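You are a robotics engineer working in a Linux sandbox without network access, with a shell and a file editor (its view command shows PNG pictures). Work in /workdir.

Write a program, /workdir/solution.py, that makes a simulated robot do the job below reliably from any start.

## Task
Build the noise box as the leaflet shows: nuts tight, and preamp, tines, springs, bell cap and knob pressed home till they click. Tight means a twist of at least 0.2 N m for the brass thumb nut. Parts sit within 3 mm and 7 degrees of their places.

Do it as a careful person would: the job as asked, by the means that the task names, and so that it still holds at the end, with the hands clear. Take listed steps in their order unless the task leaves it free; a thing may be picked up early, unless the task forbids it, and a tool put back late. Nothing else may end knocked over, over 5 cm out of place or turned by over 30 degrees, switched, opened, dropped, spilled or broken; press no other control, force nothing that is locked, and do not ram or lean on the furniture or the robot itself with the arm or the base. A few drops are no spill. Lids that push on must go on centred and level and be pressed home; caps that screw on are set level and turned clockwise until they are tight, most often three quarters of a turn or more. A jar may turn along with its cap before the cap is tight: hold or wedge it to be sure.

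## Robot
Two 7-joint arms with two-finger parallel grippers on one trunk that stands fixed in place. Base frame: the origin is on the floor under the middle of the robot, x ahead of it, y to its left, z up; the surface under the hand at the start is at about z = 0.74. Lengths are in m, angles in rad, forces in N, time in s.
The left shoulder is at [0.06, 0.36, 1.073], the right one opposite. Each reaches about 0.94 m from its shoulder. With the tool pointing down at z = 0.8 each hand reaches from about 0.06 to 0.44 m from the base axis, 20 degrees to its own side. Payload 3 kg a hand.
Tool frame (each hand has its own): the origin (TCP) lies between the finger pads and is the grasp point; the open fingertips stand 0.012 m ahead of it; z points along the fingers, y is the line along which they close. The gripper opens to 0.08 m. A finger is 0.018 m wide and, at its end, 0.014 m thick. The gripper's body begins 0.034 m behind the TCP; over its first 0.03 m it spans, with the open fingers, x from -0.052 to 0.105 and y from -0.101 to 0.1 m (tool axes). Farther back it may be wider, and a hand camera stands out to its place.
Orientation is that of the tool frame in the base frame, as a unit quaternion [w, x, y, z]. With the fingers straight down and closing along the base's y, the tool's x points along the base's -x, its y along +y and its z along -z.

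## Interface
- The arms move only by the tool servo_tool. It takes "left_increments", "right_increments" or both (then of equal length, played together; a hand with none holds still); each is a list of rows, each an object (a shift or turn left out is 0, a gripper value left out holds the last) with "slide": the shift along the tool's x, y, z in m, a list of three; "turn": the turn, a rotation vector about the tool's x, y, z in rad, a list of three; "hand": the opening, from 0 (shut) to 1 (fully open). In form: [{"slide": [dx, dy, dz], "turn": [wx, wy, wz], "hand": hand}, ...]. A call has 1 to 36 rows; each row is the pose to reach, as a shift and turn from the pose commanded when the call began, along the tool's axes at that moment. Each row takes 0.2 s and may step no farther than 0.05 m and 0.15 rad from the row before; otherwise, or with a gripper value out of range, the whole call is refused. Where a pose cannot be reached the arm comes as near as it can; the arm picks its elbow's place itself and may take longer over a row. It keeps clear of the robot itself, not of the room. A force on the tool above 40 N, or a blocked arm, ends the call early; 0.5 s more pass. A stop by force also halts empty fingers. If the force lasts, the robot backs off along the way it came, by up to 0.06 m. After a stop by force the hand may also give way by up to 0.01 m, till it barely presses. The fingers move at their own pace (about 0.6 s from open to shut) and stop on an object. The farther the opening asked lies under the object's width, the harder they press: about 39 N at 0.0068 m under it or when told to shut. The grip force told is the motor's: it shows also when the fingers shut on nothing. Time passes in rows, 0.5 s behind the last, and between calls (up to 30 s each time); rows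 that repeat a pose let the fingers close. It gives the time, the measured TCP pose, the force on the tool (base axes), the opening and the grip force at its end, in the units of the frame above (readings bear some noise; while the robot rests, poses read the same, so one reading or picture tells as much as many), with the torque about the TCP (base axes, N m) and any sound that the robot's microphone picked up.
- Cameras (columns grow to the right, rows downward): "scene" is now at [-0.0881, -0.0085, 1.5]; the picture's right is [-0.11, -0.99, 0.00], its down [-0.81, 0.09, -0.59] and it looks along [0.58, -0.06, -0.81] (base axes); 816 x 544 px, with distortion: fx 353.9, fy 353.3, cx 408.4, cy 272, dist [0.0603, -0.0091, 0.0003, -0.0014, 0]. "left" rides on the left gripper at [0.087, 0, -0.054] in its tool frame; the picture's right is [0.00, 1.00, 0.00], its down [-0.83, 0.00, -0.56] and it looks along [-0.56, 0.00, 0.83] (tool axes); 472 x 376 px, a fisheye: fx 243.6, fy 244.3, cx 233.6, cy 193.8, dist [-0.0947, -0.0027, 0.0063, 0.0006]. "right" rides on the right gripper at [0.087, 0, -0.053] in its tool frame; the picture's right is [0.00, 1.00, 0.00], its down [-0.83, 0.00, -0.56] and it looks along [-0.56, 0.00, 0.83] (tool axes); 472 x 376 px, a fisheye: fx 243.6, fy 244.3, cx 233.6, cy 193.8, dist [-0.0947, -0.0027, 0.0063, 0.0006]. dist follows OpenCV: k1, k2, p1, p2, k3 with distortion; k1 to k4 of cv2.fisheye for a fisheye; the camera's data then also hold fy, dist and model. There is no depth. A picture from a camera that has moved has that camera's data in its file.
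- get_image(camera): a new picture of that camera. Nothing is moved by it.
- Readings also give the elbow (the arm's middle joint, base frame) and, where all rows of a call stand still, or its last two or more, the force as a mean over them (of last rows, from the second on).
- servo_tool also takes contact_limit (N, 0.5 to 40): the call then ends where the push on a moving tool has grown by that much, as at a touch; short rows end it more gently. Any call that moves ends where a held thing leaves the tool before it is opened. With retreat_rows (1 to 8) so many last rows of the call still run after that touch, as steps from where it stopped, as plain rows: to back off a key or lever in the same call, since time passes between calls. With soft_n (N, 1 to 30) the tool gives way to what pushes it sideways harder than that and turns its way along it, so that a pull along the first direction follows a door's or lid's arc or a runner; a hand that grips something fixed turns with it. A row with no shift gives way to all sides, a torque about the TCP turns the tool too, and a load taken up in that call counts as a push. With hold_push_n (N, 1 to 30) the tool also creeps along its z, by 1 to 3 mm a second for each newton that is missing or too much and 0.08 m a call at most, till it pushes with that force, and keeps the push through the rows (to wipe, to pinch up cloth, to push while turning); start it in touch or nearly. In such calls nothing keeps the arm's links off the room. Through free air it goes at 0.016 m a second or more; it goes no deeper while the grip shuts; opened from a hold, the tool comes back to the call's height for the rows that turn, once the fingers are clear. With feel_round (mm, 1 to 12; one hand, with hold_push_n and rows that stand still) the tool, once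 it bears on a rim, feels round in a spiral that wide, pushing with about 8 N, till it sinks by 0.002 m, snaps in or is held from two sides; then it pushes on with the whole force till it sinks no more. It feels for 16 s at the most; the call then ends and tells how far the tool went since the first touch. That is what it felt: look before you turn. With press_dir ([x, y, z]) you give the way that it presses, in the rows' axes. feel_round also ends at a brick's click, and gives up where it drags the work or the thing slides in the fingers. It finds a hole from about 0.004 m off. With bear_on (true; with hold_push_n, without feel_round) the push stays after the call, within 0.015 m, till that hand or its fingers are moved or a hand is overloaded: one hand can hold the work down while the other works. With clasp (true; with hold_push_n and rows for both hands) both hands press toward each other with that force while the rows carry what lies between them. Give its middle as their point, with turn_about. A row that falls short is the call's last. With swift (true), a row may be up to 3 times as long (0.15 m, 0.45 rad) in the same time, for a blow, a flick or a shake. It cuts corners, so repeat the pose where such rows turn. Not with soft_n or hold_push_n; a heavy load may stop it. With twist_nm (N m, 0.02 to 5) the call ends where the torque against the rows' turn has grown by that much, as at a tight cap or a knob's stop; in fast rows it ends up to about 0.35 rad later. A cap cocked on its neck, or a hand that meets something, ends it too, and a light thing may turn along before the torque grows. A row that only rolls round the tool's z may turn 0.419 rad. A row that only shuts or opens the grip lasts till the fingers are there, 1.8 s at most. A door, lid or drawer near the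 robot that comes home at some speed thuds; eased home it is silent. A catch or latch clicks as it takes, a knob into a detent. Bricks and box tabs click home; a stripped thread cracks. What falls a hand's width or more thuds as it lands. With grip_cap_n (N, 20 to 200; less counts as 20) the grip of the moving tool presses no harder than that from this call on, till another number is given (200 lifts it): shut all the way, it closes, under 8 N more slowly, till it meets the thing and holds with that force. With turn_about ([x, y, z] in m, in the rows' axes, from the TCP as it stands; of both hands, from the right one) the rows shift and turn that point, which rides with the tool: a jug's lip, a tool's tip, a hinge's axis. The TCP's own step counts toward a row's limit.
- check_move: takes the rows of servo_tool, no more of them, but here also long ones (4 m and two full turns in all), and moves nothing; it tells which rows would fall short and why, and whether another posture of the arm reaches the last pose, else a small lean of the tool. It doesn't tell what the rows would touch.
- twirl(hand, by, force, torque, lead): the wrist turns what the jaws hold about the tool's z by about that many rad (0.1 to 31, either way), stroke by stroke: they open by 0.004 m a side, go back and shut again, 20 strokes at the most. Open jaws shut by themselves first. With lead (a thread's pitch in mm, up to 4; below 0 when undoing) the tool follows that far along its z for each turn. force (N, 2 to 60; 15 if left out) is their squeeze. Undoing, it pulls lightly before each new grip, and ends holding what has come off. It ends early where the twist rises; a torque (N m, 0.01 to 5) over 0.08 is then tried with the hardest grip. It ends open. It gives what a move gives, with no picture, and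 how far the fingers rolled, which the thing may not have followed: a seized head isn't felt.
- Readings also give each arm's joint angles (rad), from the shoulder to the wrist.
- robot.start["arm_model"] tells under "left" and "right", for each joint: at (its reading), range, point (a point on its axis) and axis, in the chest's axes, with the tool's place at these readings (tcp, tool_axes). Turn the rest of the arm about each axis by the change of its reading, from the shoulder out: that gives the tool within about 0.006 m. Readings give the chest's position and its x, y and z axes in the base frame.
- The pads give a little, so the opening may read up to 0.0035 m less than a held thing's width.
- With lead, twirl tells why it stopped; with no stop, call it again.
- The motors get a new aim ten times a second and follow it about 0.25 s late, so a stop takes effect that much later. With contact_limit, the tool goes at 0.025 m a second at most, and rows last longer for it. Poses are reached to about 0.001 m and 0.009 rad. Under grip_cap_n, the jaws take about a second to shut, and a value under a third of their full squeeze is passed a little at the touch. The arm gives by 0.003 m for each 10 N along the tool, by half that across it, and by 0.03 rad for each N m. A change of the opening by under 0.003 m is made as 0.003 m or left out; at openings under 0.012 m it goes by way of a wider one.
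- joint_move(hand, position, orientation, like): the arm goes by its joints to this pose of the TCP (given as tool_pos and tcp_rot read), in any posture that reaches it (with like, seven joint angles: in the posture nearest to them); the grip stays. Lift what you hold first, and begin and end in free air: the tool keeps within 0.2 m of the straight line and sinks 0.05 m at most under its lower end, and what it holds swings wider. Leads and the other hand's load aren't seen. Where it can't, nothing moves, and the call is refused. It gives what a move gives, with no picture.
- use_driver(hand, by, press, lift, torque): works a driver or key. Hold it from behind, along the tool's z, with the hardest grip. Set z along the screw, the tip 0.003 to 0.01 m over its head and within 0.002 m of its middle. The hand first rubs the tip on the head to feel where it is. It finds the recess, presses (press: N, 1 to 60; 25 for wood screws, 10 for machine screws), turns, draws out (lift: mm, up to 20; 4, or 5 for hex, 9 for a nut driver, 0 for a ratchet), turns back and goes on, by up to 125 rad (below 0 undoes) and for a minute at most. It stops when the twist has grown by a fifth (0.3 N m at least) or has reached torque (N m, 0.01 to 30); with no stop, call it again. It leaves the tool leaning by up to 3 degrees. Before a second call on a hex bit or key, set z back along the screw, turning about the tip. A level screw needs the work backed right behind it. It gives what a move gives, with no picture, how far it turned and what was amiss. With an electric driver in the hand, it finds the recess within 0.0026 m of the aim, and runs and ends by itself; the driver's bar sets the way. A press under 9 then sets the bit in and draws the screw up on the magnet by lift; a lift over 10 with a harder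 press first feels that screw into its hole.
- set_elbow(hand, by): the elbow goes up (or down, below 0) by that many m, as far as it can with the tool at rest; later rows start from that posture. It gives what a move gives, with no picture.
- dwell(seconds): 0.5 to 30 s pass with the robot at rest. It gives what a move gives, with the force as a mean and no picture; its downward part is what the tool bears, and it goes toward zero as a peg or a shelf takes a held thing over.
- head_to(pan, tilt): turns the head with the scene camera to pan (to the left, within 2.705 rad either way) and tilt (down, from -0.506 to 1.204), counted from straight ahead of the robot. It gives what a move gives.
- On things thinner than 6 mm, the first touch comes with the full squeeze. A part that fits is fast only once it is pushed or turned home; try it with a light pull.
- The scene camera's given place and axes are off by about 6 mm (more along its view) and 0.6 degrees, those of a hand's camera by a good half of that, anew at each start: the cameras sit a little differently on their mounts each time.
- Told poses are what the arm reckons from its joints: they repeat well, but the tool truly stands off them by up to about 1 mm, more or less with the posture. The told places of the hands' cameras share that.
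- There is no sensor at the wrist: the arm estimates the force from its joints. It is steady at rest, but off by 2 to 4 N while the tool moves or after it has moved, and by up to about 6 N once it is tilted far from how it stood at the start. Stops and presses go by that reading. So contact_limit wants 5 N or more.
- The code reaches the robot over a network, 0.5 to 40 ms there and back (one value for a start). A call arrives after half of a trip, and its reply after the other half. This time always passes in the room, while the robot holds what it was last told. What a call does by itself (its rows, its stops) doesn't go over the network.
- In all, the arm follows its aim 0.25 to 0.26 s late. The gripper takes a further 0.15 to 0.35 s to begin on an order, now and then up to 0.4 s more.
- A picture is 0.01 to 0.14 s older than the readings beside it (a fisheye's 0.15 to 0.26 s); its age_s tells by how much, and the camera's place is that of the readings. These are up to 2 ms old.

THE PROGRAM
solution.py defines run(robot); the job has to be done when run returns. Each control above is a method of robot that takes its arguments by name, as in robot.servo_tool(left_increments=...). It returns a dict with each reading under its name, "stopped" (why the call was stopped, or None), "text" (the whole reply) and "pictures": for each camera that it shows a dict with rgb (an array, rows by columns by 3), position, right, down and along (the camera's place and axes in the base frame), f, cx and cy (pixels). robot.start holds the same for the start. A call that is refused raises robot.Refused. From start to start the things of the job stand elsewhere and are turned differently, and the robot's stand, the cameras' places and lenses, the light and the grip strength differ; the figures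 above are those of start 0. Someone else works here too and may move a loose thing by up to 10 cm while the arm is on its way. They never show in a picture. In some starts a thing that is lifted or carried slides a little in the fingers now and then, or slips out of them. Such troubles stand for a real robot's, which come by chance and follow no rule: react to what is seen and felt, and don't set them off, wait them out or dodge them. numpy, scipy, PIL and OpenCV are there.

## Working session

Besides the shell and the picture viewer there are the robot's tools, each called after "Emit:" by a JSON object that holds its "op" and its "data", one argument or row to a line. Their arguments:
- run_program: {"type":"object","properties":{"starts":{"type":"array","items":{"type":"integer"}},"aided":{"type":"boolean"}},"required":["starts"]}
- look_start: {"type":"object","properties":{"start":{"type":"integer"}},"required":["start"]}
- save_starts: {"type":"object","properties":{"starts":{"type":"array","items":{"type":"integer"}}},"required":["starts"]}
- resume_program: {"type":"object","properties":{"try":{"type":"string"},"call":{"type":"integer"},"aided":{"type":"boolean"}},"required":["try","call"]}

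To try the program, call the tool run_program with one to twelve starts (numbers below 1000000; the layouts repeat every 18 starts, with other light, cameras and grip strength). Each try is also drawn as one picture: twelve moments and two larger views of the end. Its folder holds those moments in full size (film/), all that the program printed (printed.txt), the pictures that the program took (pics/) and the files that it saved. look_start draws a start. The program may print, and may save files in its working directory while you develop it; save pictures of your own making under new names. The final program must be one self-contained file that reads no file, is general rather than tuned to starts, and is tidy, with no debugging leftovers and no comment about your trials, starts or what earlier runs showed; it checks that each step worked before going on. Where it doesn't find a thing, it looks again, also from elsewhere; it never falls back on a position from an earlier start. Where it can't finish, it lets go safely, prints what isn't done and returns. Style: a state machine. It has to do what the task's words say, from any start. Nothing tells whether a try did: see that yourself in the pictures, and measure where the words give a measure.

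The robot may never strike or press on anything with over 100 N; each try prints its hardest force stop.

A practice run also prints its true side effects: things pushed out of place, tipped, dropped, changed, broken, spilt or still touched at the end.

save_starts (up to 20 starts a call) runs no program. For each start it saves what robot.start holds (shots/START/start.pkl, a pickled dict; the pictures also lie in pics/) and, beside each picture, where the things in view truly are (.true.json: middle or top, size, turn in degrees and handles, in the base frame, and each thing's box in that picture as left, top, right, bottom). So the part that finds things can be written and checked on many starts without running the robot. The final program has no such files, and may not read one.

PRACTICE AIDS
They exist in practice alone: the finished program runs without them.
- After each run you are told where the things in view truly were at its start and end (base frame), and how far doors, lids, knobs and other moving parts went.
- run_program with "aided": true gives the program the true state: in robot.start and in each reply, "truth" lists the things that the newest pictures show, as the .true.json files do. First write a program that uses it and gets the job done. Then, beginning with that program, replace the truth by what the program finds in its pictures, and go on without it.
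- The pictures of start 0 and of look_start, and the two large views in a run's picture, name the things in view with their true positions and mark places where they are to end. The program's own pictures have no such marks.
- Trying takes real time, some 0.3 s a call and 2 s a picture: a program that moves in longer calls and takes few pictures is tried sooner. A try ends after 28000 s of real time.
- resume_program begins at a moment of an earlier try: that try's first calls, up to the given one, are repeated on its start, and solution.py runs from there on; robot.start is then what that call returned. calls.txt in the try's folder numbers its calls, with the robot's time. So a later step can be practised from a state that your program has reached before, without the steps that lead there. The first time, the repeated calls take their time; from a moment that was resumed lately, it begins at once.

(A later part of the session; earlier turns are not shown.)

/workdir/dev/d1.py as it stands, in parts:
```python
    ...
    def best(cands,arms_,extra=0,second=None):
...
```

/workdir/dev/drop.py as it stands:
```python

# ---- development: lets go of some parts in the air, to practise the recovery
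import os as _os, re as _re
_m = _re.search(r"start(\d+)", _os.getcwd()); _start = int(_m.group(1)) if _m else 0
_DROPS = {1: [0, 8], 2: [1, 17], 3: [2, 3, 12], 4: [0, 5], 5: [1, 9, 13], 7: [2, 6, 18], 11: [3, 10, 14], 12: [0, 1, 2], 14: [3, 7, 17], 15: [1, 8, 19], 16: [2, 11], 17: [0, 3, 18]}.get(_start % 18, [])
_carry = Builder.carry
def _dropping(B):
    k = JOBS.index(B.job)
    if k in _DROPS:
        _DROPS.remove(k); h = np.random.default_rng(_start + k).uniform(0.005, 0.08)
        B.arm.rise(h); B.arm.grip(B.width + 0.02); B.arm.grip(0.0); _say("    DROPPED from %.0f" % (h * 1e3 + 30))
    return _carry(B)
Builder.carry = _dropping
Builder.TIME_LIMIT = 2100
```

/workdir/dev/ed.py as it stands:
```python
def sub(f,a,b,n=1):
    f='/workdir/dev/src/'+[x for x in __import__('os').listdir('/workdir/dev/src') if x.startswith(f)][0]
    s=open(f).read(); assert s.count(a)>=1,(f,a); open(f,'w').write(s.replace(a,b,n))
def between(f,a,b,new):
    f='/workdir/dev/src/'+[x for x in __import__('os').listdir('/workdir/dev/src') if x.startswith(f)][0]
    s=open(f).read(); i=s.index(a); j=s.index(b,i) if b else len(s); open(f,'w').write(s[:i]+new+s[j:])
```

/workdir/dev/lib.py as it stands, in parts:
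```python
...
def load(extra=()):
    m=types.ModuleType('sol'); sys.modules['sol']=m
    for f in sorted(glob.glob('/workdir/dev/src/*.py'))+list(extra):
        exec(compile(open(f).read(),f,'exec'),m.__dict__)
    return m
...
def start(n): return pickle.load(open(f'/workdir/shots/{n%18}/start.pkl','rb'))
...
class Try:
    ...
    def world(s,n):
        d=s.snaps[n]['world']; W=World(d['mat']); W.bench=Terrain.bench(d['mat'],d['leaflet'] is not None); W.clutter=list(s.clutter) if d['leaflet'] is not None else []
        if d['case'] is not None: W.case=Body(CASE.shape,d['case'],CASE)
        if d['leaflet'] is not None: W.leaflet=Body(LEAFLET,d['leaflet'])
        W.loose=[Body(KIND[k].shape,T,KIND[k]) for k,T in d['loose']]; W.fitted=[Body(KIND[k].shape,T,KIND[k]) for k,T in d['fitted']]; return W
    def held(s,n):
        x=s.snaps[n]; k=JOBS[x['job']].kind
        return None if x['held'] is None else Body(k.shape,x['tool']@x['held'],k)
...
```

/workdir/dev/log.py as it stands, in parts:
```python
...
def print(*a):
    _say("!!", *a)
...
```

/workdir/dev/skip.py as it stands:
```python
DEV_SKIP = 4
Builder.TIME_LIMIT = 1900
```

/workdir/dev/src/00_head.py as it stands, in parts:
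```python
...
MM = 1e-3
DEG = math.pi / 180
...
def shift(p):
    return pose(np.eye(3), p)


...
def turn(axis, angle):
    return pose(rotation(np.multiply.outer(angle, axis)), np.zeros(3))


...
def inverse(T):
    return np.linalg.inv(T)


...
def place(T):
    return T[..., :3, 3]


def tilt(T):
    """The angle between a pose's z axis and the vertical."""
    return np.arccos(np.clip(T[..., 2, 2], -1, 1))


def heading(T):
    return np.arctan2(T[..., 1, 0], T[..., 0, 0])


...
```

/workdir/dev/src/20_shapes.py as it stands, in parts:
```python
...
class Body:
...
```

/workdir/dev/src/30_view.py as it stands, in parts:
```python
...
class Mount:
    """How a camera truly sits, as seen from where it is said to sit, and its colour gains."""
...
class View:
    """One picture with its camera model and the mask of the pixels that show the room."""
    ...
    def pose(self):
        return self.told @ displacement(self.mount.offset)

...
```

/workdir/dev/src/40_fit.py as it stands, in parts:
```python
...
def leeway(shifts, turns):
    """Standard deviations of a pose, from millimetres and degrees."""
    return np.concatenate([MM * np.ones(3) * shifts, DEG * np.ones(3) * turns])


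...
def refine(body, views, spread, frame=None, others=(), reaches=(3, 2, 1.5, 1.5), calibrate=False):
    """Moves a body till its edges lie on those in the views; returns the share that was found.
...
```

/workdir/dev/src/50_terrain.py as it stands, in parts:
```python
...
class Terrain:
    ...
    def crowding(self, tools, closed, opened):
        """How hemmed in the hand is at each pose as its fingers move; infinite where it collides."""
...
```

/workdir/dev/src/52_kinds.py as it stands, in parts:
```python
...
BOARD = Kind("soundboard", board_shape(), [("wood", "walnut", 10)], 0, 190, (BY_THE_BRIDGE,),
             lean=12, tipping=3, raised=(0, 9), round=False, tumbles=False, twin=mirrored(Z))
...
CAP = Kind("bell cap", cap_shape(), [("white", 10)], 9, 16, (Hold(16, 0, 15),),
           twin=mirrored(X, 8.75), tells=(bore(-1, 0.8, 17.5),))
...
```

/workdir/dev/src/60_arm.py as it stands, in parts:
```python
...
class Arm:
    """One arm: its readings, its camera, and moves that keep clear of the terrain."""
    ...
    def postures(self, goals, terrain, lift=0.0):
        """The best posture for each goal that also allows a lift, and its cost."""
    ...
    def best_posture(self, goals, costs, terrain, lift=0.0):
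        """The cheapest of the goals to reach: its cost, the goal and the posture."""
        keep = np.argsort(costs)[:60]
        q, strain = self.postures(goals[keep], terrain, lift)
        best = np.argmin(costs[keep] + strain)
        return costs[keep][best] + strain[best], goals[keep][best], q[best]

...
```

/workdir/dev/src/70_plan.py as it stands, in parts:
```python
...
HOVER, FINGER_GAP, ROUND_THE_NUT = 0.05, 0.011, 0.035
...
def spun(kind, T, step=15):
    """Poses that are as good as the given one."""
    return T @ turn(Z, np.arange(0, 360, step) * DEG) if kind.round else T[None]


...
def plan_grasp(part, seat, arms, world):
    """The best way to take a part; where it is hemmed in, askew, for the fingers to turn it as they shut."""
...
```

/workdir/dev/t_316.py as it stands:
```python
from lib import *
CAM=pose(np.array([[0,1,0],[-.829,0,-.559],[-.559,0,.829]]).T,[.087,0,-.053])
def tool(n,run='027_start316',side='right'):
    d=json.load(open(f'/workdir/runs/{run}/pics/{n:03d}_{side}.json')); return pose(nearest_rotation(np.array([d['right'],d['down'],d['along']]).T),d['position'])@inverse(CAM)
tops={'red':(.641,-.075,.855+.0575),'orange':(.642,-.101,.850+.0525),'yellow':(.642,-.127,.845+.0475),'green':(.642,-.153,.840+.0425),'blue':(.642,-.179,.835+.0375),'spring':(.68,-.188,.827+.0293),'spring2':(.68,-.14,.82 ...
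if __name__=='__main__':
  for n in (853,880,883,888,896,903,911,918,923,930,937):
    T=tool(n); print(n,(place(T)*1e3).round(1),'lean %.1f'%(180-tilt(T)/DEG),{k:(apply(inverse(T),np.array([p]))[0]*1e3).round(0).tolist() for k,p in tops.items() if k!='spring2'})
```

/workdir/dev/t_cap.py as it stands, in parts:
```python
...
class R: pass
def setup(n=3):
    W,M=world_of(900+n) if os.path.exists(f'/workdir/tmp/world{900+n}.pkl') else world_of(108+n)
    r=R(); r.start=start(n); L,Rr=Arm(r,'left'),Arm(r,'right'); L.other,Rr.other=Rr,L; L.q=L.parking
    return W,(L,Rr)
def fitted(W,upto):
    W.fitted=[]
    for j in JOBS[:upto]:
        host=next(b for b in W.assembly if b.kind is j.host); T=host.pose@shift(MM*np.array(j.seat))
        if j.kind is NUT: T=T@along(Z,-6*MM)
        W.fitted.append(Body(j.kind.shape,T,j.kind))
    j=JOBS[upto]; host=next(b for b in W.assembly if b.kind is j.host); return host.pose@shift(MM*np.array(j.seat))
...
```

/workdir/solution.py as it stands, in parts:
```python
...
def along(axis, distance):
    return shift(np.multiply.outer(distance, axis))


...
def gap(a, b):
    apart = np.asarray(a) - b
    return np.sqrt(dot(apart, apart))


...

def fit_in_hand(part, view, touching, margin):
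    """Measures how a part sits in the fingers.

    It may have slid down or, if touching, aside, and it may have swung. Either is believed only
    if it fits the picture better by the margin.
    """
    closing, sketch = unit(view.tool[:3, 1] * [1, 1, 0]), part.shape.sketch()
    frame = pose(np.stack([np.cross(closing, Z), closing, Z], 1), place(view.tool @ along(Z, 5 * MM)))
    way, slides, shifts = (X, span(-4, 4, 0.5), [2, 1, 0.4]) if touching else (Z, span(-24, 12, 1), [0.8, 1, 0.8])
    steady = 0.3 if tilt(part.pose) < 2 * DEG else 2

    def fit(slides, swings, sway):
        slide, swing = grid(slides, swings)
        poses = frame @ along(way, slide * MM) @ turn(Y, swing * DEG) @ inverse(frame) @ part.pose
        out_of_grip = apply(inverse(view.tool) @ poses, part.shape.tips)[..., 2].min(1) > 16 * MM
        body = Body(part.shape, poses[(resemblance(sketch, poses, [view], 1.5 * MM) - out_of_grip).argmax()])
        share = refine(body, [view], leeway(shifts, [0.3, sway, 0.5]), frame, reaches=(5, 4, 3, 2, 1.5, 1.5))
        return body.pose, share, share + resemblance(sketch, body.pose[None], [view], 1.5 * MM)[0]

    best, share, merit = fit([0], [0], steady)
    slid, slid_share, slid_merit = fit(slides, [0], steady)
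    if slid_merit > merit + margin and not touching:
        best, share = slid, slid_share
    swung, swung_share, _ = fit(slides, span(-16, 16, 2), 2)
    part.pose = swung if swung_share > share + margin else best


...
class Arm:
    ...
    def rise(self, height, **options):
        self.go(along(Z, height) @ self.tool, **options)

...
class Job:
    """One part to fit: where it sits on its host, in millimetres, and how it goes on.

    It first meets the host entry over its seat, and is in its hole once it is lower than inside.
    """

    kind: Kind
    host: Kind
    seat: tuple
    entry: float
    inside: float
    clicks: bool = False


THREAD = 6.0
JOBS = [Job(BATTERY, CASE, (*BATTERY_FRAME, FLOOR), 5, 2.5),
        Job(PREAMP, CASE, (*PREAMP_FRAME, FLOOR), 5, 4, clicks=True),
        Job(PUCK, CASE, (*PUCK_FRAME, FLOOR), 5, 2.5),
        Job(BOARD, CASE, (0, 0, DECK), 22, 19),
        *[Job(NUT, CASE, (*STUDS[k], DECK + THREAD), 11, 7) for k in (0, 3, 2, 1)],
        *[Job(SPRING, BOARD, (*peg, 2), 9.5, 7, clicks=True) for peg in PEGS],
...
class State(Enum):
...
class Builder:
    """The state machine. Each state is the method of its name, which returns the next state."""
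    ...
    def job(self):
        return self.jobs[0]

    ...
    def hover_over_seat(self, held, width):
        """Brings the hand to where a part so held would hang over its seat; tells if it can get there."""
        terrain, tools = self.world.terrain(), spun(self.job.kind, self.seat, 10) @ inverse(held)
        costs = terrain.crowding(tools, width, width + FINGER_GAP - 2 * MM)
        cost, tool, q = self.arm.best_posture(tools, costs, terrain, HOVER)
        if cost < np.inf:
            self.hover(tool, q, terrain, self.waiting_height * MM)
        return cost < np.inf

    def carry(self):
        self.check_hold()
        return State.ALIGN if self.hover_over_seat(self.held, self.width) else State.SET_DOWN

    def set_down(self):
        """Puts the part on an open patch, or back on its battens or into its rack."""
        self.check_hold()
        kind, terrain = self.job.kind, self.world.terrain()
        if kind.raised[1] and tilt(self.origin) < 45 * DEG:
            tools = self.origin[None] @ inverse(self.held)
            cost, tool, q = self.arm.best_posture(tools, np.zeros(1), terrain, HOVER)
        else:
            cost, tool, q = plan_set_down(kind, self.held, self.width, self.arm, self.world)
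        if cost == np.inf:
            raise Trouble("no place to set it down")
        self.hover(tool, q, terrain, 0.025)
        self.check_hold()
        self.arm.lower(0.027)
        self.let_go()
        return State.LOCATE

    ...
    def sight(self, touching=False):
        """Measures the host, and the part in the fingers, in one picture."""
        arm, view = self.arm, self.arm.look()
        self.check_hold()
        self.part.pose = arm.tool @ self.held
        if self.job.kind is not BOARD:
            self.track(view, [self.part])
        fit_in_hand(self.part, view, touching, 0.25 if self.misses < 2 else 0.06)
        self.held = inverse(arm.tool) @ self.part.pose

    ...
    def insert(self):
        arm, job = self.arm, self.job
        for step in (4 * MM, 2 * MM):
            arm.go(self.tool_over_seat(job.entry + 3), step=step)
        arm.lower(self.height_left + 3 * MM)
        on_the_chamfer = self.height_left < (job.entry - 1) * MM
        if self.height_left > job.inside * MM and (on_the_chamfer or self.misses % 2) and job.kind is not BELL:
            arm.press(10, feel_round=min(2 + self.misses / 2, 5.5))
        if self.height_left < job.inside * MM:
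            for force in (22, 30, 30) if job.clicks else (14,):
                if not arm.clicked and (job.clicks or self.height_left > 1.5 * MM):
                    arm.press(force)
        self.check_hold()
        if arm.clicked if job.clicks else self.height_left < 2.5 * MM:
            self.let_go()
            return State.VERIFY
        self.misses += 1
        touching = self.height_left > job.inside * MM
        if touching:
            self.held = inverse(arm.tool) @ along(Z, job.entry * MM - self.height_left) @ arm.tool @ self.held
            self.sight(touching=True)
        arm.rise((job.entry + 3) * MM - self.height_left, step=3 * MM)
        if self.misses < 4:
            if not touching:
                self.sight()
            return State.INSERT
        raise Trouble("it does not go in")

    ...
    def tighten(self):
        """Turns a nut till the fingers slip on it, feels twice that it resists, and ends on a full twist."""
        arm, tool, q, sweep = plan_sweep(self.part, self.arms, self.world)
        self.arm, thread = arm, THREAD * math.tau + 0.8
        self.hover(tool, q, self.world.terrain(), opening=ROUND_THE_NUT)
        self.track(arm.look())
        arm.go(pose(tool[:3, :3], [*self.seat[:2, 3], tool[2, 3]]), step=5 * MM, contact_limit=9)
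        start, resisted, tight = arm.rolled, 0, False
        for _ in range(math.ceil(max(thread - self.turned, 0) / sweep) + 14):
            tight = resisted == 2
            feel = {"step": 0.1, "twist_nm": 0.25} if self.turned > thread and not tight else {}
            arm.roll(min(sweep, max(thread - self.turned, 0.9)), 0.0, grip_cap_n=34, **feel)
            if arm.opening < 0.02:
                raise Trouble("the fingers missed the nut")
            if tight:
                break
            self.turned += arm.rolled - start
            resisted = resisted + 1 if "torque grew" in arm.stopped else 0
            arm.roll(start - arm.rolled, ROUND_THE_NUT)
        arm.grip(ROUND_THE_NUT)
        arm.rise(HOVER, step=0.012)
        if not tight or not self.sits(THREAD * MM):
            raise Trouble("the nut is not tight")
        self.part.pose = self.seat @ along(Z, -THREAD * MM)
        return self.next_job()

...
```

```bash
cd /workdir/dev && export OMP_NUM_THREADS=1 OPENBLAS_NUM_THREADS=1 && cat > t_cap3.py <<'EOF'
from t_cap import *
rng=np.random.default_rng(1); job=19
r=R(); r.start=pickle.load(open('/workdir/shots/327/start.pkl','rb'))
for i in range(int(sys.argv[1])):
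    W,_=setup(3); L,Rr=Arm(r,'left'),Arm(r,'right'); L.other,Rr.other=Rr,L; L.q=L.parking; arms=(L,Rr); kind=CAP
    W.case.pose=shift([.583+rng.normal(0,.001),-.154+rng.normal(0,.001),W.case.pose[2,3]+rng.normal(0,.0005)])@turn(Z,(rng.uniform(-94,-92))*DEG)@turn(X,rng.normal(0,.2)*DEG)@turn(Y,rng.normal(0,.2)*DEG); seat=fitted(W,job)
    cap=Body(kind.shape,shift([.535,-.45,.749])@turn(Z,rng.uniform(0,6.28)),kind); W.loose=[cap]
    g=plan_grasp(cap,seat,arms,W); held=inverse(g.tool)@cap.pose; g.arm.q=g.q
    terrain=W.terrain(without=cap); tools=spun(kind,seat,10)@inverse(held); c=terrain.crowding(tools,g.width,g.width+FINGER_GAP-2*MM)
    F=spun(kind,seat,2)@inverse(held); fine=terrain.crowding(F,g.width,g.width+FINGER_GAP-2*MM); ok=g.arm.postures(F[fine<np.inf],terrain,HOVER)[1]
    print('cost %.2f'%g.cost,g.relay,g.arm.side,'lean %.0f'%(180-tilt(g.tool)/DEG),(place(held)*1e3).round(1),'free deg',2*(fine<np.inf).sum(),'reach deg',2*(ok<np.inf).sum(),'best %.2f'%g.arm.best_posture(tools,c,terrain,HOVER)[0],flush=True)
EOF
python t_cap3.py 40; python - <<'EOF'
from t_316 import *
for n in (1002,1023,1053,1086,1460,1469):
    T=tool(n,'028_start327'); print(n,(place(T)*1e3).round(1),'lean %.1f'%(180-tilt(T)/DEG),'yaw %.0f'%(heading(T)/DEG))
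EOF
sed -n 1,140p src/10_kin.py
```

```text
cost 2.12 False right lean 20 [ 3.3  0.  19.2] free deg 74 reach deg 74 best 0.96
cost 2.12 False right lean 20 [ 3.3  0.  19.2] free deg 72 reach deg 72 best 0.94
cost 2.12 False right lean 20 [ 3.3  0.  19.2] free deg 76 reach deg 76 best 0.98
cost 2.11 False right lean 20 [ 3.3  0.  19.2] free deg 74 reach deg 74 best 0.97
cost 2.11 False right lean 20 [ 3.3  0.  19.2] free deg 74 reach deg 74 best 0.97
cost 2.13 False right lean 20 [ 3.3  0.  19.2] free deg 74 reach deg 74 best 1.00
cost 1.72 False right lean 20 [ 3.3  0.  19.2] free deg 76 reach deg 76 best 0.55
cost 2.11 False right lean 20 [ 3.3  0.  19.2] free deg 74 reach deg 74 best 0.96
cost 2.12 False right lean 20 [ 3.3  0.  19.2] free deg 74 reach deg 74 best 0.97
cost 2.13 False right lean 20 [ 3.3  0.  19.2] free deg 76 reach deg 76 best 0.95
cost 2.12 False right lean 20 [ 3.3  0.  19.2] free deg 74 reach deg 74 best 0.98
cost 2.13 False right lean 20 [ 3.3  0.  19.2] free deg 76 reach deg 76 best 0.98
cost 2.12 False right lean 20 [ 3.3  0.  19.2] free deg 76 reach deg 76 best 1.00
cost 2.11 False right lean 20 [ 3.3  0.  19.2] free deg 74 reach deg 74 best 0.95
cost 2.12 False right lean 20 [ 3.3  0.  19.2] free deg 74 reach deg 74 best 0.99
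cost 2.12 False right lean 20 [ 3.3  0.  19.2] free deg 74 reach deg 74 best 1.00
cost 2.12 False right lean 20 [ 3.3  0.  19.2] free deg 74 reach deg 74 best 0.94
cost 1.72 False right lean 20 [ 3.3  0.  19.2] free deg 76 reach deg 76 best 0.57
cost 2.12 False right lean 20 [ 3.3  0.  19.2] free deg 74 reach deg 74 best 0.97
cost 2.11 False right lean 20 [ 3.3  0.  19.2] free deg 74 reach deg 74 best 0.96
cost 2.12 False right lean 20 [ 3.3  0.  19.2] free deg 74 reach deg 74 best 0.96
cost 2.12 False right lean 20 [ 3.3  0.  19.2] free deg 74 reach deg 74 best 1.01
cost 2.11 False right lean 20 [ 3.3  0.  19.2] free deg 74 reach deg 74 best 0.98
cost 1.72 False right lean 20 [ 3.3  0.  19.2] free deg 74 reach deg 74 best 0.54
cost 2.12 False right lean 20 [ 3.3  0.  19.2] free deg 76 reach deg 76 best 0.98
cost 2.11 False right lean 20 [ 3.3  0.  19.2] free deg 72 reach deg 72 best 1.00
cost 2.01 False right lean 10 [-3.3  0.  18.8] free deg 0 reach deg 0 best inf
cost 2.11 False right lean 20 [ 3.3 -0.  19.2] free deg 76 reach deg 76 best 0.99
cost 2.12 False right lean 20 [ 3.3  0.  19.2] free deg 74 reach deg 74 best 0.96
cost 2.12 False right lean 20 [ 3.3  0.  19.2] free deg 74 reach deg 74 best 0.96
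cost 1.71 False right lean 20 [ 3.3 -0.  19.2] free deg 74 reach deg 74 best 0.56
cost 2.11 False right lean 20 [ 3.3  0.  19.2] free deg 74 reach deg 74 best 0.98
cost 2.11 False right lean 30 [-10.5   0.   18.2] free deg 84 reach deg 84 best 0.98
cost 2.12 False right lean 20 [ 3.3  0.  19.2] free deg 76 reach deg 76 best 0.96
cost 1.72 False right lean 20 [ 3.3  0.  19.2] free deg 74 reach deg 74 best 0.55
cost 2.11 False right lean 20 [ 3.3  0.  19.2] free deg 74 reach deg 74 best 1.00
cost 2.12 False right lean 20 [ 3.3  0.  19.2] free deg 76 reach deg 76 best 0.97
cost 2.10 False right lean 30 [-10.5   0.   18.2] free deg 84 reach deg 84 best 0.61
cost 2.12 False right lean 20 [ 3.3  0.  19.2] free deg 76 reach deg 76 best 0.95
cost 2.14 False right lean 20 [ 3.3  0.  19.2] free deg 76 reach deg 76 best 0.97
1002 [ 679.7 -409.   819.3] lean 9.5 yaw -3
1023 [ 533.6 -478.8  818.6] lean 9.9 yaw -114
1053 [ 533.9 -479.   818.8] lean 9.7 yaw -114
1086 [ 535.  -479.3  818.6] lean 10.0 yaw 174
1460 [ 534.2 -450.6  818.1] lean 9.8 yaw 177
1469 [ 547.6 -109.2  866.2] lean 9.7 yaw -33

# ----------------------------------------------------------------------------------- kinematics

class Kinematics:
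    """Forward and inverse kinematics of one arm, and balls that cover its links."""

    RADII = MM * np.array([95, 80, 75, 110, 80, 72, 72, 72, 75, 80, 85, 65, 60, 45, 45, 35, 35])
    HAND_BALLS = MM * np.array([[0, 0, -205], [0, 0, -120], [0, 70, -65], [0, -70, -65], [88, 0, -62], [0, 0, -10]])

    def __init__(self, start, side):
        model = start["arm_model"][side]
        chest, axes = np.array(start["chest position"]), np.array(start["chest axes"]).T
        self.at = np.array(model["at"])
        self.low, self.high = np.array(model["range"]).T
        self.points = np.array(model["point"]) @ axes.T + chest
        self.axes = unit(np.array(model["axis"]) @ axes.T)
        self.tool = pose(nearest_rotation(axes @ np.array(model["tool_axes"]).T),
                         axes @ model["tcp"] + chest)
        self.shoulder, self.roll_sense = self.points[1], round(self.axes[6] @ self.tool[:3, 2])
        self.rest = np.array([0.0, 0.2, 0.0, 2.0, 0.0, 0.9, (self.low[6] + self.high[6]) / 2])
        self.skew = np.array([np.cross(np.eye(3), axis) for axis in self.axes])

    def forward(self, q):
        """The tool's pose, with every joint's point and axis."""
        R, t = np.tile(np.eye(3), (len(q), 1, 1)), np.zeros((len(q), 3))
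        points, axes = [], []
        for point, axis, K, angle in zip(self.points, self.axes, self.skew, (q - self.at).T):
            points.append(R @ point + t)
            axes.append(R @ axis)
            angle = angle[:, None, None]
            R = R @ (np.eye(3) + np.sin(angle) * K + (1 - np.cos(angle)) * (K @ K))
            t = points[-1] - R @ point
        return pose(R, t) @ self.tool, np.stack(points, 1), np.stack(axes, 1)

    def balls(self, q):
        """Four for the base, two for each of upper arm, elbow and forearm, then wrist and hand."""
        tool, points, axes = self.forward(q)
        shoulder, upper, elbow, wrist = (points[:, k] for k in (1, 2, 3, 5))
        links = [shoulder - drop * Z for drop in (0.3, 0.2, 0.1, 0.0)]
        links += [(shoulder + upper) / 2, upper, elbow - 0.055 * axes[:, 3], elbow + 0.055 * axes[:, 3],
                  (2 * elbow + wrist) / 3, (elbow + 2 * wrist) / 3, wrist]
        return np.concatenate([np.stack(links, 1), apply(tool, self.HAND_BALLS)], 1)

    def room(self, balls, others):
        """The least gap that the arm leaves to itself and to the other arm's balls."""
        def between(mine, theirs, centres):
            apart = gap(balls[:, mine, None], centres[:, None, theirs])
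            return (apart - self.RADII[mine, None] - self.RADII[theirs]).min((1, 2))

        return np.minimum.reduce([between(np.s_[10:], np.s_[:5], balls),
                                  between(np.s_[13:], np.s_[5:10], balls),
                                  between(np.s_[4:], np.s_[:], others)])

    def strain(self, q):
        """How awkward postures are, and the gradient of that."""
        weight = np.array([0.0, 0.0, 0.25, 0.0, 0.1, 0.0, 0.03])
        low = self.low + [0.4, 0.3, 0.4, 1.0, 0.4, 0.4, 0.7]
        high = self.high - [0.4, 0.3, 0.4, 0.35, 0.4, 0.3, 0.7]
        over = np.maximum(q - high, 0) - np.maximum(low - q, 0)
        steep = np.array([6.0, 8.0, 6.0, 14.0, 6.0, 8.0, 4.0])
        off = q - self.rest
        return (weight * off ** 2 + steep * over ** 2).sum(1), 2 * (weight * off + steep * over)

    def solve(self, goals, q, relax=True, steps=26):
        """Postures near the seeds q for the goals, and whether each reaches its goal."""
        low, high = self.low + [0.1, 0.1, 0.1, 0.55, 0.1, 0.15, 0.2], self.high - [0.1, 0.1, 0.1, 0.2, 0.1, 0.1, 0.2]
        for step in range(steps + 1):
            tool, points, axes = self.forward(q)
            twist = rotation_vector(goals[..., :3, :3] @ tool[:, :3, :3].swapaxes(1, 2))
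            error = np.hstack([place(goals) - place(tool), 0.3 * twist])
            if step == steps:
                break
            J = np.concatenate([np.cross(axes, place(tool)[:, None] - points), 0.3 * axes], 2)
            pull = np.zeros_like(q)
            if relax and step < steps - 5:
                pull = np.clip(-0.12 * self.strain(q)[1], -0.2, 0.2)
            error -= np.einsum("njk,nj->nk", J, pull)
            damped = J.swapaxes(1, 2) @ J + 2e-4 * np.eye(6)
            move = pull + (J @ np.linalg.solve(damped, error[..., None]))[..., 0]
            move /= np.maximum(1, np.abs(move).max(1) / 0.5)[:, None]
            q = np.clip(q + move, low, high)
        return q, np.linalg.norm(error, axis=1) < MM

    def seeds(self, goals, swivel):
        """Rough postures for the goals, with the elbow swung aside by swivel."""
        q = np.tile(self.rest, (len(goals), 1))
        reach = place(goals @ along(Z, -0.2)) - self.shoulder
        q[:, 0] = np.arctan2(reach[:, 1], reach[:, 0]) * np.sign(self.axes[0, 2]) - swivel
        q[:, 1] += 0.5 * abs(swivel)
        q[:, 2] = swivel
        tool, _, axes = self.forward(q)
        have, want = tool[:, :3, 1], goals[:, :3, 1]
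        roll = np.arctan2((want * np.cross(axes[:, 6], have)).sum(1), (want * have).sum(1))
        q[:, 6] = np.clip(q[:, 6] + roll, self.low[6], self.high[6])
        return q
```

```bash
cd /workdir/dev && export OMP_NUM_THREADS=1 OPENBLAS_NUM_THREADS=1 && sed -e "s/    print('cost/    wide=terrain.crowding(F,g.width,g.width+FINGER_GAP); wide10=terrain.crowding(tools,g.width,g.width+FINGER_GAP)\n    if (fine<np.inf).sum()<10: print(i,'wide deg',2*(wide<np.inf).sum(),np.flatnonzero(wide<np.inf)*2,(wide10<np.inf).sum(),'cost/" -e "s/ok=g.arm.postures(F\[fine<np.inf\],terrain,HOVER)\[1\]/ok=fine/" t_cap3.py > t_cap4.py && python t_cap4.py 250; sed -n '/^class Solid/,/^def /p' src/20_shapes.py | head -70
```

```text
26 wide deg 0 [] 0 cost 2.01 False right lean 10 [-3.3  0.  18.8] free deg 0 reach deg 0 best inf
212 wide deg 0 [] 0 cost 2.00 False right lean 10 [-3.3 -0.  18.8] free deg 0 reach deg 0 best inf
219 wide deg 2 [156] 0 cost 2.00 False right lean 10 [-3.3  0.  18.8] free deg 2 reach deg 2 best inf
223 wide deg 0 [] 0 cost 2.00 False right lean 10 [-3.3  0.  18.8] free deg 0 reach deg 0 best inf
228 wide deg 0 [] 0 cost 2.00 False right lean 10 [-3.3  0.  18.8] free deg 0 reach deg 0 best inf
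class Solid:
    """An upright box or cylinder in a shape's frame. Its sizes are given in millimetres."""

    half: tuple
    low: float
    high: float
    at: tuple = (0, 0)
    round: bool = False

    def __post_init__(self):
        self.centre = MM * np.array([*self.at, (self.low + self.high) / 2])
        self.size = MM * np.array([*self.half, (self.high - self.low) / 2])

    def depth(self, points):
        """How deep the points lie inside; negative outside."""
        off = np.abs(points - self.centre)
        if self.round:
            return np.minimum(self.size[0] - np.hypot(off[..., 0], off[..., 1]),
                              self.size[2] - off[..., 2])
        return (self.size - off).min(-1)

    def rim(self, step):
        """Points round the upright faces, and the outward direction at each."""
        if self.round:
            angle = np.linspace(0, math.tau, max(10, round(math.tau * self.size[0] / step)), False)
            out = np.stack([np.cos(angle), np.sin(angle), 0 * angle], 1)
            return self.centre * [1, 1, 0] + self.size[0] * out, out
        points, normals = [], []
        for out in (X, Y, -X, -Y):
            side = np.cross(Z, out)
            length = abs(side @ self.size)
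            count = max(3, round(2 * length / step))
            run = np.linspace(-length, length, 2 * count + 1)[1::2]
            points.append(self.centre * [1, 1, 0] + out * self.size + np.outer(run, side))
            normals.append(np.tile(out, (count, 1)))
        return np.vstack(points), np.vstack(normals)

    def skin(self, step):
        x, y, z = grid(span(-self.size[0], self.size[0], step),
                       span(-self.size[1], self.size[1], step), [-self.size[2], self.size[2]])
        ends = np.stack([x, y, z], 1) + self.centre
        rim = self.rim(step)[0]
        walls = [rim + z * Z for z in span(self.low * MM, self.high * MM, step)]
        return np.vstack([ends[self.depth(ends) > -1e-6]] + walls)


def cylinder(radius, low, high, at=(0, 0)):
```

```bash
cd /workdir/dev && export OMP_NUM_THREADS=1 OPENBLAS_NUM_THREADS=1 && cat > t_327.py <<'EOF'
from t_316 import *
run='028_start327'; M={'left':Mount(),'right':Mount()}
def view(n,side,opening=.03):
    f=f'/workdir/runs/{run}/pics/{n:03d}_{side}'; d=json.load(open(f+'.json')); d['rgb']=cv2.imread(f+'.png')[...,::-1]; return View(d,M[side],tool(n,run,side),opening)
F=sorted(glob.glob(f'/workdir/runs/{run}/pics/*.json'),key=lambda f:int(os.path.basename(f).split('_')[0]))
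board=Body(BOARD.shape,shift([.58,-.141,.794])@turn(Z,-89*DEG),BOARD); ims=[]
for f in F:
    n=int(os.path.basename(f).split('_')[0]); side=os.path.basename(f).split('_')[1][:-5]
    if side=='scene' or not 255<n<720: continue
    T=tool(n,run,side); p=place(T)
    if abs(p[0]-.58)<.08 and abs(p[1]+.145)<.13 and p[2]<.89:
        v=view(n,side); best=None
        for g in (board.pose,shift([.583,-.154,.794])@turn(Z,-93*DEG)):
            b=Body(BOARD.shape,g); s=refine(b,[v],leeway([4,4,.1],[.02,.02,2]),reaches=(7,5,3,2,1.5,1.5))
            if best is None or s>best[0]: best=(s,b.pose)
        board.pose=best[1]; print(n,side,(p*1e3).round(),'yaw %.0f'%(heading(T)/DEG),'share %.2f'%best[0],(place(board.pose)[:2]*1e3).round(1),'%.1f'%(heading(board.pose)/DEG))
EOF
python t_327.py
```

```text
260 left [ 588. -141.  857.] yaw 91 share 0.63 [ 580.  -140.3] -89.3
282 right [525. -38. 842.] yaw -114 share 0.80 [ 578.4 -141.5] -89.7
285 right [527. -36. 843.] yaw -114 share 0.79 [ 578.4 -141.4] -89.7
288 right [527. -37. 843.] yaw -114 share 0.80 [ 578.5 -141.4] -89.7
296 right [527. -38. 871.] yaw -114 share 0.87 [ 578.2 -141.5] -89.8
300 right [527. -38. 862.] yaw 46 share 0.72 [ 581.8 -141.7] -89.7
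329 right [526. -37. 862.] yaw -8 share 0.75 [ 580.6 -142.7] -90.1
353 left [ 636. -246.  847.] yaw 127 share 0.31 [ 579.6 -140.2] -89.0
361 left [ 637. -247.  871.] yaw 127 share 0.43 [ 579.9 -140.4] -89.4
366 right [ 633. -242.  862.] yaw 149 share 0.86 [ 580.7 -138.9] -90.1
461 right [ 635. -242.  862.] yaw 148 share 0.82 [ 585.9 -151.2] -93.3
474 right [ 634. -259.  862.] yaw 96 share 0.80 [ 587.3 -151.6] -93.2
494 left [ 526. -256.  844.] yaw 66 share 0.53 [ 584.4 -153.5] -92.6
497 left [ 525. -256.  844.] yaw 66 share 0.57 [ 585.  -153.5] -92.7
504 left [ 524. -256.  869.] yaw 66 share 0.66 [ 584.4 -153.6] -92.8
509 right [ 526. -251.  862.] yaw 14 share 0.83 [ 587.4 -154.1] -93.3
539 right [ 527. -253.  863.] yaw -33 share 0.77 [ 585.1 -156.3] -93.5
560 left [643. -52. 847.] yaw 113 share 0.69 [ 584.  -153.5] -93.3
563 left [640. -51. 846.] yaw 113 share 0.78 [ 583.9 -154.1] -93.2
570 left [639. -51. 870.] yaw 113 share 0.86 [ 583.8 -154.4] -93.0
575 left [641. -54. 863.] yaw -115 share 0.75 [ 580.6 -153.9] -93.0
605 left [641. -54. 861.] yaw -169 share 0.85 [ 581.7 -153. ] -93.2
625 right [ 632. -109.  881.] yaw -110 share 0.68 [ 581.8 -154.7] -93.5
628 right [ 635. -108.  881.] yaw -110 share 0.70 [ 581.6 -154.6] -93.5
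657 right [ 631. -156.  880.] yaw -112 share 0.75 [ 582.1 -154.6] -93.4
660 right [ 632. -157.  881.] yaw -112 share 0.75 [ 582.2 -154.9] -93.5
717 right [ 629. -205.  881.] yaw -117 share 0.83 [ 582.2 -155. ] -93.4
```

```bash
cd /workdir && sed -n 335,470p runs/028_start327/calls.txt | awk '{printf "%s %.1f %s; ", $1, $2-p, substr($4,1,5); p=$2}'; python - <<'EOF'
import cv2,numpy as np,glob,os
ims=[]
for n in (353,361,366,461,474):
    f=glob.glob(f'runs/028_start327/pics/{n}_*.png')[0]; im=cv2.imread(f)[110:376,100:370][::-1,::-1]; im=cv2.resize(im,None,fx=1.4,fy=1.4,interpolation=cv2.INTER_CUBIC); cv2.putText(im,os.path.basename(f),(4,16),0,.55,(0,255,255),2); ims.append(im)
cv2.imwrite('tmp/a.png',np.hstack(ims))
EOF
ls runs/028_start327/pics | sort -n | grep png | awk -F_ '$1>360 && $1<480' | tr '\n' ' '
```

```text
335 520.7 servo; 336 1.7 servo; 337 1.7 servo; 338 1.7 servo; 339 2.5 servo; 340 2.5 servo; 341 1.7 servo; 342 1.7 servo; 343 1.7 servo; 344 1.5 servo; 345 1.7 servo; 346 1.7 servo; 347 1.7 servo; 348 2.0 servo; 349 2.0 servo; 350 2.1 servo; 351 1.7 servo; 352 2.1 servo; 353 1.7 servo; 354 1.8 servo; 355 1.7 servo; 356 1.7 servo; 357 1.7 servo; 358 1.6 servo; 359 1.8 servo; 360 1.5 servo; 361 1.8 servo; 362 1.5 servo; 363 1.7 servo; 364 1.9 servo; 365 1.7 servo; 366 1.5 servo; 367 1.6 servo; 368 1.9 servo; 369 1.7 servo; 370 1.9 servo; 371 1.5 servo; 372 1.7 servo; 373 1.7 servo; 374 1.5 servo; 375 1.7 servo; 376 1.5 servo; 377 1.7 servo; 378 1.7 servo; 379 1.8 servo; 380 1.5 servo; 381 1.7 servo; 382 1.5 servo; 383 1.7 servo; 384 1.7 servo; 385 1.7 servo; 386 1.7 servo; 387 1.7 servo; 388 1.8 servo; 389 1.5 servo; 390 1.9 servo; 391 1.5 servo; 392 2.2 servo; 393 1.9 servo; 394 1.7 servo; 395 1.7 servo; 396 1.7 servo; 397 1.8 servo; 398 1.5 servo; 399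 1.7 servo; 400 1.5 servo; 401 1.7 servo; 402 1.7 servo; 403 1.7 servo; 404 1.7 servo; 405 1.7 servo; 406 1.3 servo; 407 2.2 servo; 408 1.1 servo; 409 2.4 servo; 410 0.9 servo; 411 1.7 servo; 412 2.1 joint; 413 1.1 servo; 414 1.0 dwell; 415 0.0 get_i; 416 3.4 servo; 417 3.8 servo; 418 1.6 servo; 419 2.0 servo; 420 1.3 servo; 421 1.4 servo; 422 1.3 servo; 423 2.1 servo; 424 1.1 servo; 425 1.5 servo; 426 1.0 dwell; 427 0.1 get_i; 428 3.5 joint; 429 1.0 dwell; 430 0.0 get_i; 431 4.1 joint; 432 1.0 dwell; 433 0.0 get_i; 434 4.4 joint; 435 3.0 joint; 436 1.2 servo; 437 1.0 dwell; 438 0.0 get_i; 439 0.8 servo; 440 1.9 servo; 441 1.1 servo; 442 1.1 servo; 443 1.9 joint; 444 0.8 servo; 445 1.0 dwell; 446 0.0 get_i; 447 0.9 servo; 448 1.0 dwell; 449 0.0 get_i; 450 1.2 servo; 451 0.7 servo; 452 2.5 servo; 453 0.9 servo; 454 1.5 servo; 455 1.0 dwell; 456 0.0 get_i; 457 3.8 joint; 458 4.0 joint; 459 0.7 servo; 460 1.0 dwell; 461 0.1 get_i; 462 2.7 servo; 463 3.3 servo; 464 3.1 servo; 465 3.5 servo; 466 3.9 servo; 467 3.7 servo; 468 3.5 servo; 469 3.6 servo; 470 4.1 servo; 361_left.png 366_right.png 461_right.png 474_right.png 477_right.png 
```

View /workdir/tmp/a.png

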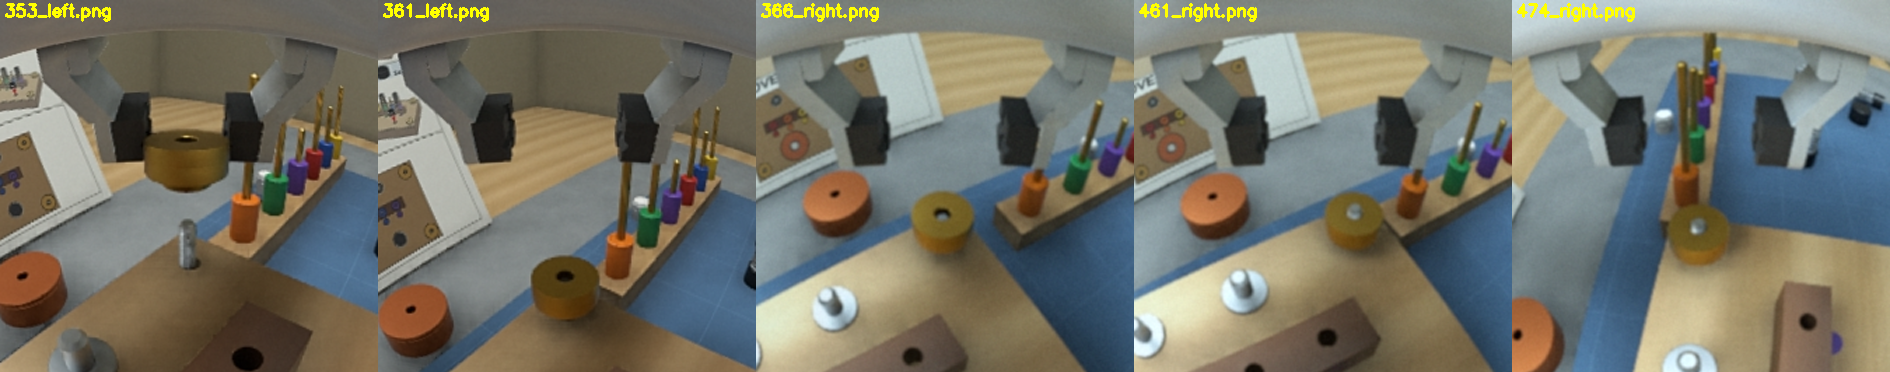

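```bash
cd /workdir/dev && export OMP_NUM_THREADS=1 OPENBLAS_NUM_THREADS=1 && cp -r src ../tmp/src_v2 && python - <<'EOF'
from ed import *
sub('55','''def fit_in_hand(part, view, touching, margin):
    """Measures how a part sits in the fingers.

    It may have slid down or, if touching, aside, and it may have swung. Either is believed only
    if it fits the picture better by the margin.
    """''','''def fit_in_hand(part, view, touching, doubtful):
    """Measures how a part sits in the fingers.

    It may have slid down or, if touching, aside, and it may have swung. Either is believed only if it fits
    the picture clearly better, unless the grip is doubtful: then a long part is first taken to have swung.
    """''')
sub('55','''    steady = 0.3 if tilt(part.pose) < 2 * DEG else 2
''','''    steady, margin = 0.3 if tilt(part.pose) < 2 * DEG else 2, 0.06 if doubtful else 0.25
    if doubtful and touching and gap(place(part.pose), place(view.tool)) > 35 * MM and part.kind is not BOARD:
        shifts, steady = [0.6, 1, 0.4], 4
''')
sub('80','touching, 0.25 if self.misses < 2 else 0.06)','touching, doubtful=self.misses > 1)')
sub('80','''    clicks: bool = False

''','''    clicks: bool = False

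    @property
    def stuck(self):
        """A part that stays higher than this stands on its host, and may have been pressed up in the fingers."""
        return min(self.inside, 7) if self.clicks else self.inside

''')
sub('80','touching = self.height_left > job.inside * MM','touching = self.height_left > job.stuck * MM')
sub('80','''        terrain, tools = self.world.terrain(), spun(self.job.kind, self.seat, 10) @ inverse(held)
        costs = terrain.crowding(tools, width, width + FINGER_GAP - 2 * MM)
''','''        kind, terrain = self.job.kind, self.world.terrain()
        square = turn(Z, kind.round * math.atan2(held[1, 0], held[1, 1]))  # takes in the spins that were planned for
        tools = spun(kind, self.seat, 10) @ square @ inverse(held)
        costs = terrain.crowding(tools, width, width + FINGER_GAP)
''')
sub('80','''        return State.ALIGN if self.hover_over_seat(self.held, self.width) else State.SET_DOWN
''','''        if self.hover_over_seat(self.held, self.width):
            return State.ALIGN
        self.setbacks += 1
        return State.SET_DOWN
''')
sub('80','''        for _ in range(math.ceil(max(thread - self.turned, 0) / sweep) + 14):
''','''        for stroke in range(math.ceil(max(thread - self.turned, 0) / sweep) + 14):
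            if stroke > 11 and self.turned < thread:  # many strokes make the box creep: aim anew
                arm.rise(HOVER, step=0.012)
                return State.TIGHTEN
''')
EOF
cd .. && dev/build.sh && awk 'length>120{print FILENAME": "FNR}' solution.py; diff tmp/final_v2.py solution.py
cd dev; cat > t_cap5.py <<'EOF'
from t_cap import *
rng=np.random.default_rng(1); job=19
r=R(); r.start=pickle.load(open('/workdir/shots/327/start.pkl','rb'))
for i in range(230):
    W,_=setup(3); L,Rr=Arm(r,'left'),Arm(r,'right'); L.other,Rr.other=Rr,L; L.q=L.parking; arms=(L,Rr); kind=CAP
    W.case.pose=shift([.583+rng.normal(0,.001),-.154+rng.normal(0,.001),W.case.pose[2,3]+rng.normal(0,.0005)])@turn(Z,(rng.uniform(-94,-92))*DEG)@turn(X,rng.normal(0,.2)*DEG)@turn(Y,rng.normal(0,.2)*DEG); seat=fitted(W,job)
    cap=Body(kind.shape,shift([.535,-.45,.749])@turn(Z,rng.uniform(0,6.28)),kind); W.loose=[cap]
    if i not in (0,1,26,212,219,223,228): continue
    g=plan_grasp(cap,seat,arms,W); held=inverse(g.tool)@cap.pose; W.loose=[]
    B=Builder(r); B.world=W; B.jobs=[JOBS[job]]; B.arm=g.arm; B.hover=lambda *a:None
    sq=turn(Z,math.atan2(held[1,0],held[1,1]))@inverse(held)
    print(i,'lean %.0f'%(180-tilt(g.tool)/DEG),sq[:3,1].round(3),B.hover_over_seat(held,g.width))
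EOF
python t_cap5.py; grep -n "fit_in_hand\|hover_over" log.py skip.py drop.py fake.py
```

```text
1286c1286
< def fit_in_hand(part, view, touching, margin):
---
> def fit_in_hand(part, view, touching, doubtful):
1289,1290c1289,1290
<     It may have slid down or, if touching, aside, and it may have swung. Either is believed only
<     if it fits the picture better by the margin.
---
>     It may have slid down or, if touching, aside, and it may have swung. Either is believed only if it fits
>     the picture clearly better, unless the grip is doubtful: then a long part is first taken to have swung.
1295c1295,1297
<     steady = 0.3 if tilt(part.pose) < 2 * DEG else 2
---
>     steady, margin = 0.3 if tilt(part.pose) < 2 * DEG else 2, 0.06 if doubtful else 0.25
>     if doubtful and touching and gap(place(part.pose), place(view.tool)) > 35 * MM and part.kind is not BOARD:
>         shifts, steady = [0.6, 1, 0.4], 4
1725a1728,1732
>     @property
>     def stuck(self):
>         """A part that stays higher than this stands on its host, and may have been pressed up in the fingers."""
>         return min(self.inside, 7) if self.clicks else self.inside
> 
2004,2005c2011,2014
<         terrain, tools = self.world.terrain(), spun(self.job.kind, self.seat, 10) @ inverse(held)
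<         costs = terrain.crowding(tools, width, width + FINGER_GAP - 2 * MM)
---
>         kind, terrain = self.job.kind, self.world.terrain()
>         square = turn(Z, kind.round * math.atan2(held[1, 0], held[1, 1]))  # takes in the spins that were planned for
>         tools = spun(kind, self.seat, 10) @ square @ inverse(held)
>         costs = terrain.crowding(tools, width, width + FINGER_GAP)
2013c2022,2025
<         return State.ALIGN if self.hover_over_seat(self.held, self.width) else State.SET_DOWN
---
>         if self.hover_over_seat(self.held, self.width):
>             return State.ALIGN
>         self.setbacks += 1
>         return State.SET_DOWN
2041c2053
<         fit_in_hand(self.part, view, touching, 0.25 if self.misses < 2 else 0.06)
---
>         fit_in_hand(self.part, view, touching, doubtful=self.misses > 1)
2076c2088
<         touching = self.height_left > job.inside * MM
---
>         touching = self.height_left > job.stuck * MM
2119c2131,2134
<         for _ in range(math.ceil(max(thread - self.turned, 0) / sweep) + 14):
---
>         for stroke in range(math.ceil(max(thread - self.turned, 0) / sweep) + 14):
>             if stroke > 11 and self.turned < thread:  # many strokes make the box creep: aim anew
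>                 arm.rise(HOVER, step=0.012)
>                 return State.TIGHTEN
0 lean 20 [0. 1. 0.] True
1 lean 20 [0. 1. 0.] True
26 lean 10 [-0.  1.  0.] True
212 lean 10 [0. 1. 0.] True
219 lean 10 [-0.  1.  0.] True
223 lean 10 [0. 1. 0.] True
228 lean 10 [0. 1. 0.] True
log.py:72:_delta("fit_in_hand", globals(), lambda part, *a: part, "in hand")
fake.py:31:World.explore=explore; S.calibrate=lambda *a:1.0; S.refine=lambda *a,**k:1.0; S.fit_in_hand=lambda *a:None; World.review=lambda *a:None; World.find=lambda *a:None
```

```bash
cd /workdir && export OMP_NUM_THREADS=1 OPENBLAS_NUM_THREADS=1 && sed -i 's/S.fit_in_hand=lambda \*a:None/S.fit_in_hand=lambda *a,**k:None/' dev/fake.py && sed -n 60,80p dev/log.py; for n in 903 911; do python dev/fake.py $n 2>&1 | tail -4; done; python - <<'EOF'
import sys; sys.path.insert(0,'/workdir/dev'); sys.argv=['x','329']
from t_329b import *
part=Body(k.shape,shift([.547,-.339,.752]),k); refine(part,[view(n,.016) for n in (746,749,754)],leeway([3,3,.3],[.05,.05,.01]))
held=inverse(along(Z,-.05)@tool(754,run))@part.pose
for n in (777,789,802):
    v=view(n,.004)
    for d in (False,True):
        b=Body(k.shape,along(Z,3.8*MM)@v.tool@held,k); fit_in_hand(b,v,True,doubtful=d); print(n,d,'%.1f'%(tilt(b.pose)/DEG))
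EOF
cp solution.py tmp/final_v3.py
```

```text
_wrap(globals(), "plan_grasp", _planned)
_wrap(globals(), "plan_sweep", lambda r, *a: _say("    sweep", r[0].side, "%.1f" % r[3]))
_wrap(globals(), "calibrate", lambda r, case, views: _say("    calib %.2f" % r, _f(place(case.pose) * 1e3), _f(views[0].mount.offset * ([1e3] * 3 + [1 / DEG] * 3)), len(views)))
def _delta(name, owner, get, label):
    old = owner[name] if isinstance(owner, dict) else getattr(owner, name)
    def new(*a, **k):
        body = get(*a); before = body.pose.copy(); c = body.centre; r = old(*a, **k)
        if label != "refine" or _S["state"] in ("PICK", "VERIFY", "TIGHTEN") and body.shape not in (CASE.shape, BOARD.shape) or body.shape is BOARD.shape and _S["B"].job.kind is BOARD and _S["state"] in ("PICK", "VERIFY"):
            _say("    " + label, _f(r or 0, 2), "d" + _f((body.centre - c) * 1e3), "r" + _f(rotation_vector(body.pose[:3, :3] @ before[:3, :3].T) / DEG), _err(body) if body.kind and label != "track" else "")
        return r
    owner.__setitem__(name, new) if isinstance(owner, dict) else setattr(owner, name, new)
_delta("track", World, lambda W, *a: W.case, "track")
_delta("fit_in_hand", globals(), lambda part, *a: part, "in hand")
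_delta("refine", globals(), lambda body, *a: body, "refine")
def _depth(label):
    def after(r, arm, *a, **k):
        B = _S["B"]
        if B.held is not None and _S["state"] == "INSERT":
            _say("    " + label, "%.3g" % a[0], k or "", "left %.1f" % (B.height_left * 1e3), "off" + _f((place(arm.tool @ B.held) - place(B.seat))[:2] * 1e3), "CLICK" * arm.clicked)
    return after
_wrap(Arm, "lower", _depth("lower")); _wrap(Arm, "press", _depth("press"))
left 0 skipped None troubles 4ver cpu 49 mem 199
left 0 skipped None troubles 4ver cpu 49 mem 199
25 45.0
0.586397844450241 [ 4.551  1.609 -4.028  2.579  0.95  -1.904] [ 0.481 -0.089  0.795] -88.80333919797428
777 False 0.2
777 True 0.8
789 False 0.0
789 True 8.2
802 False 0.2
802 True 1.3
```

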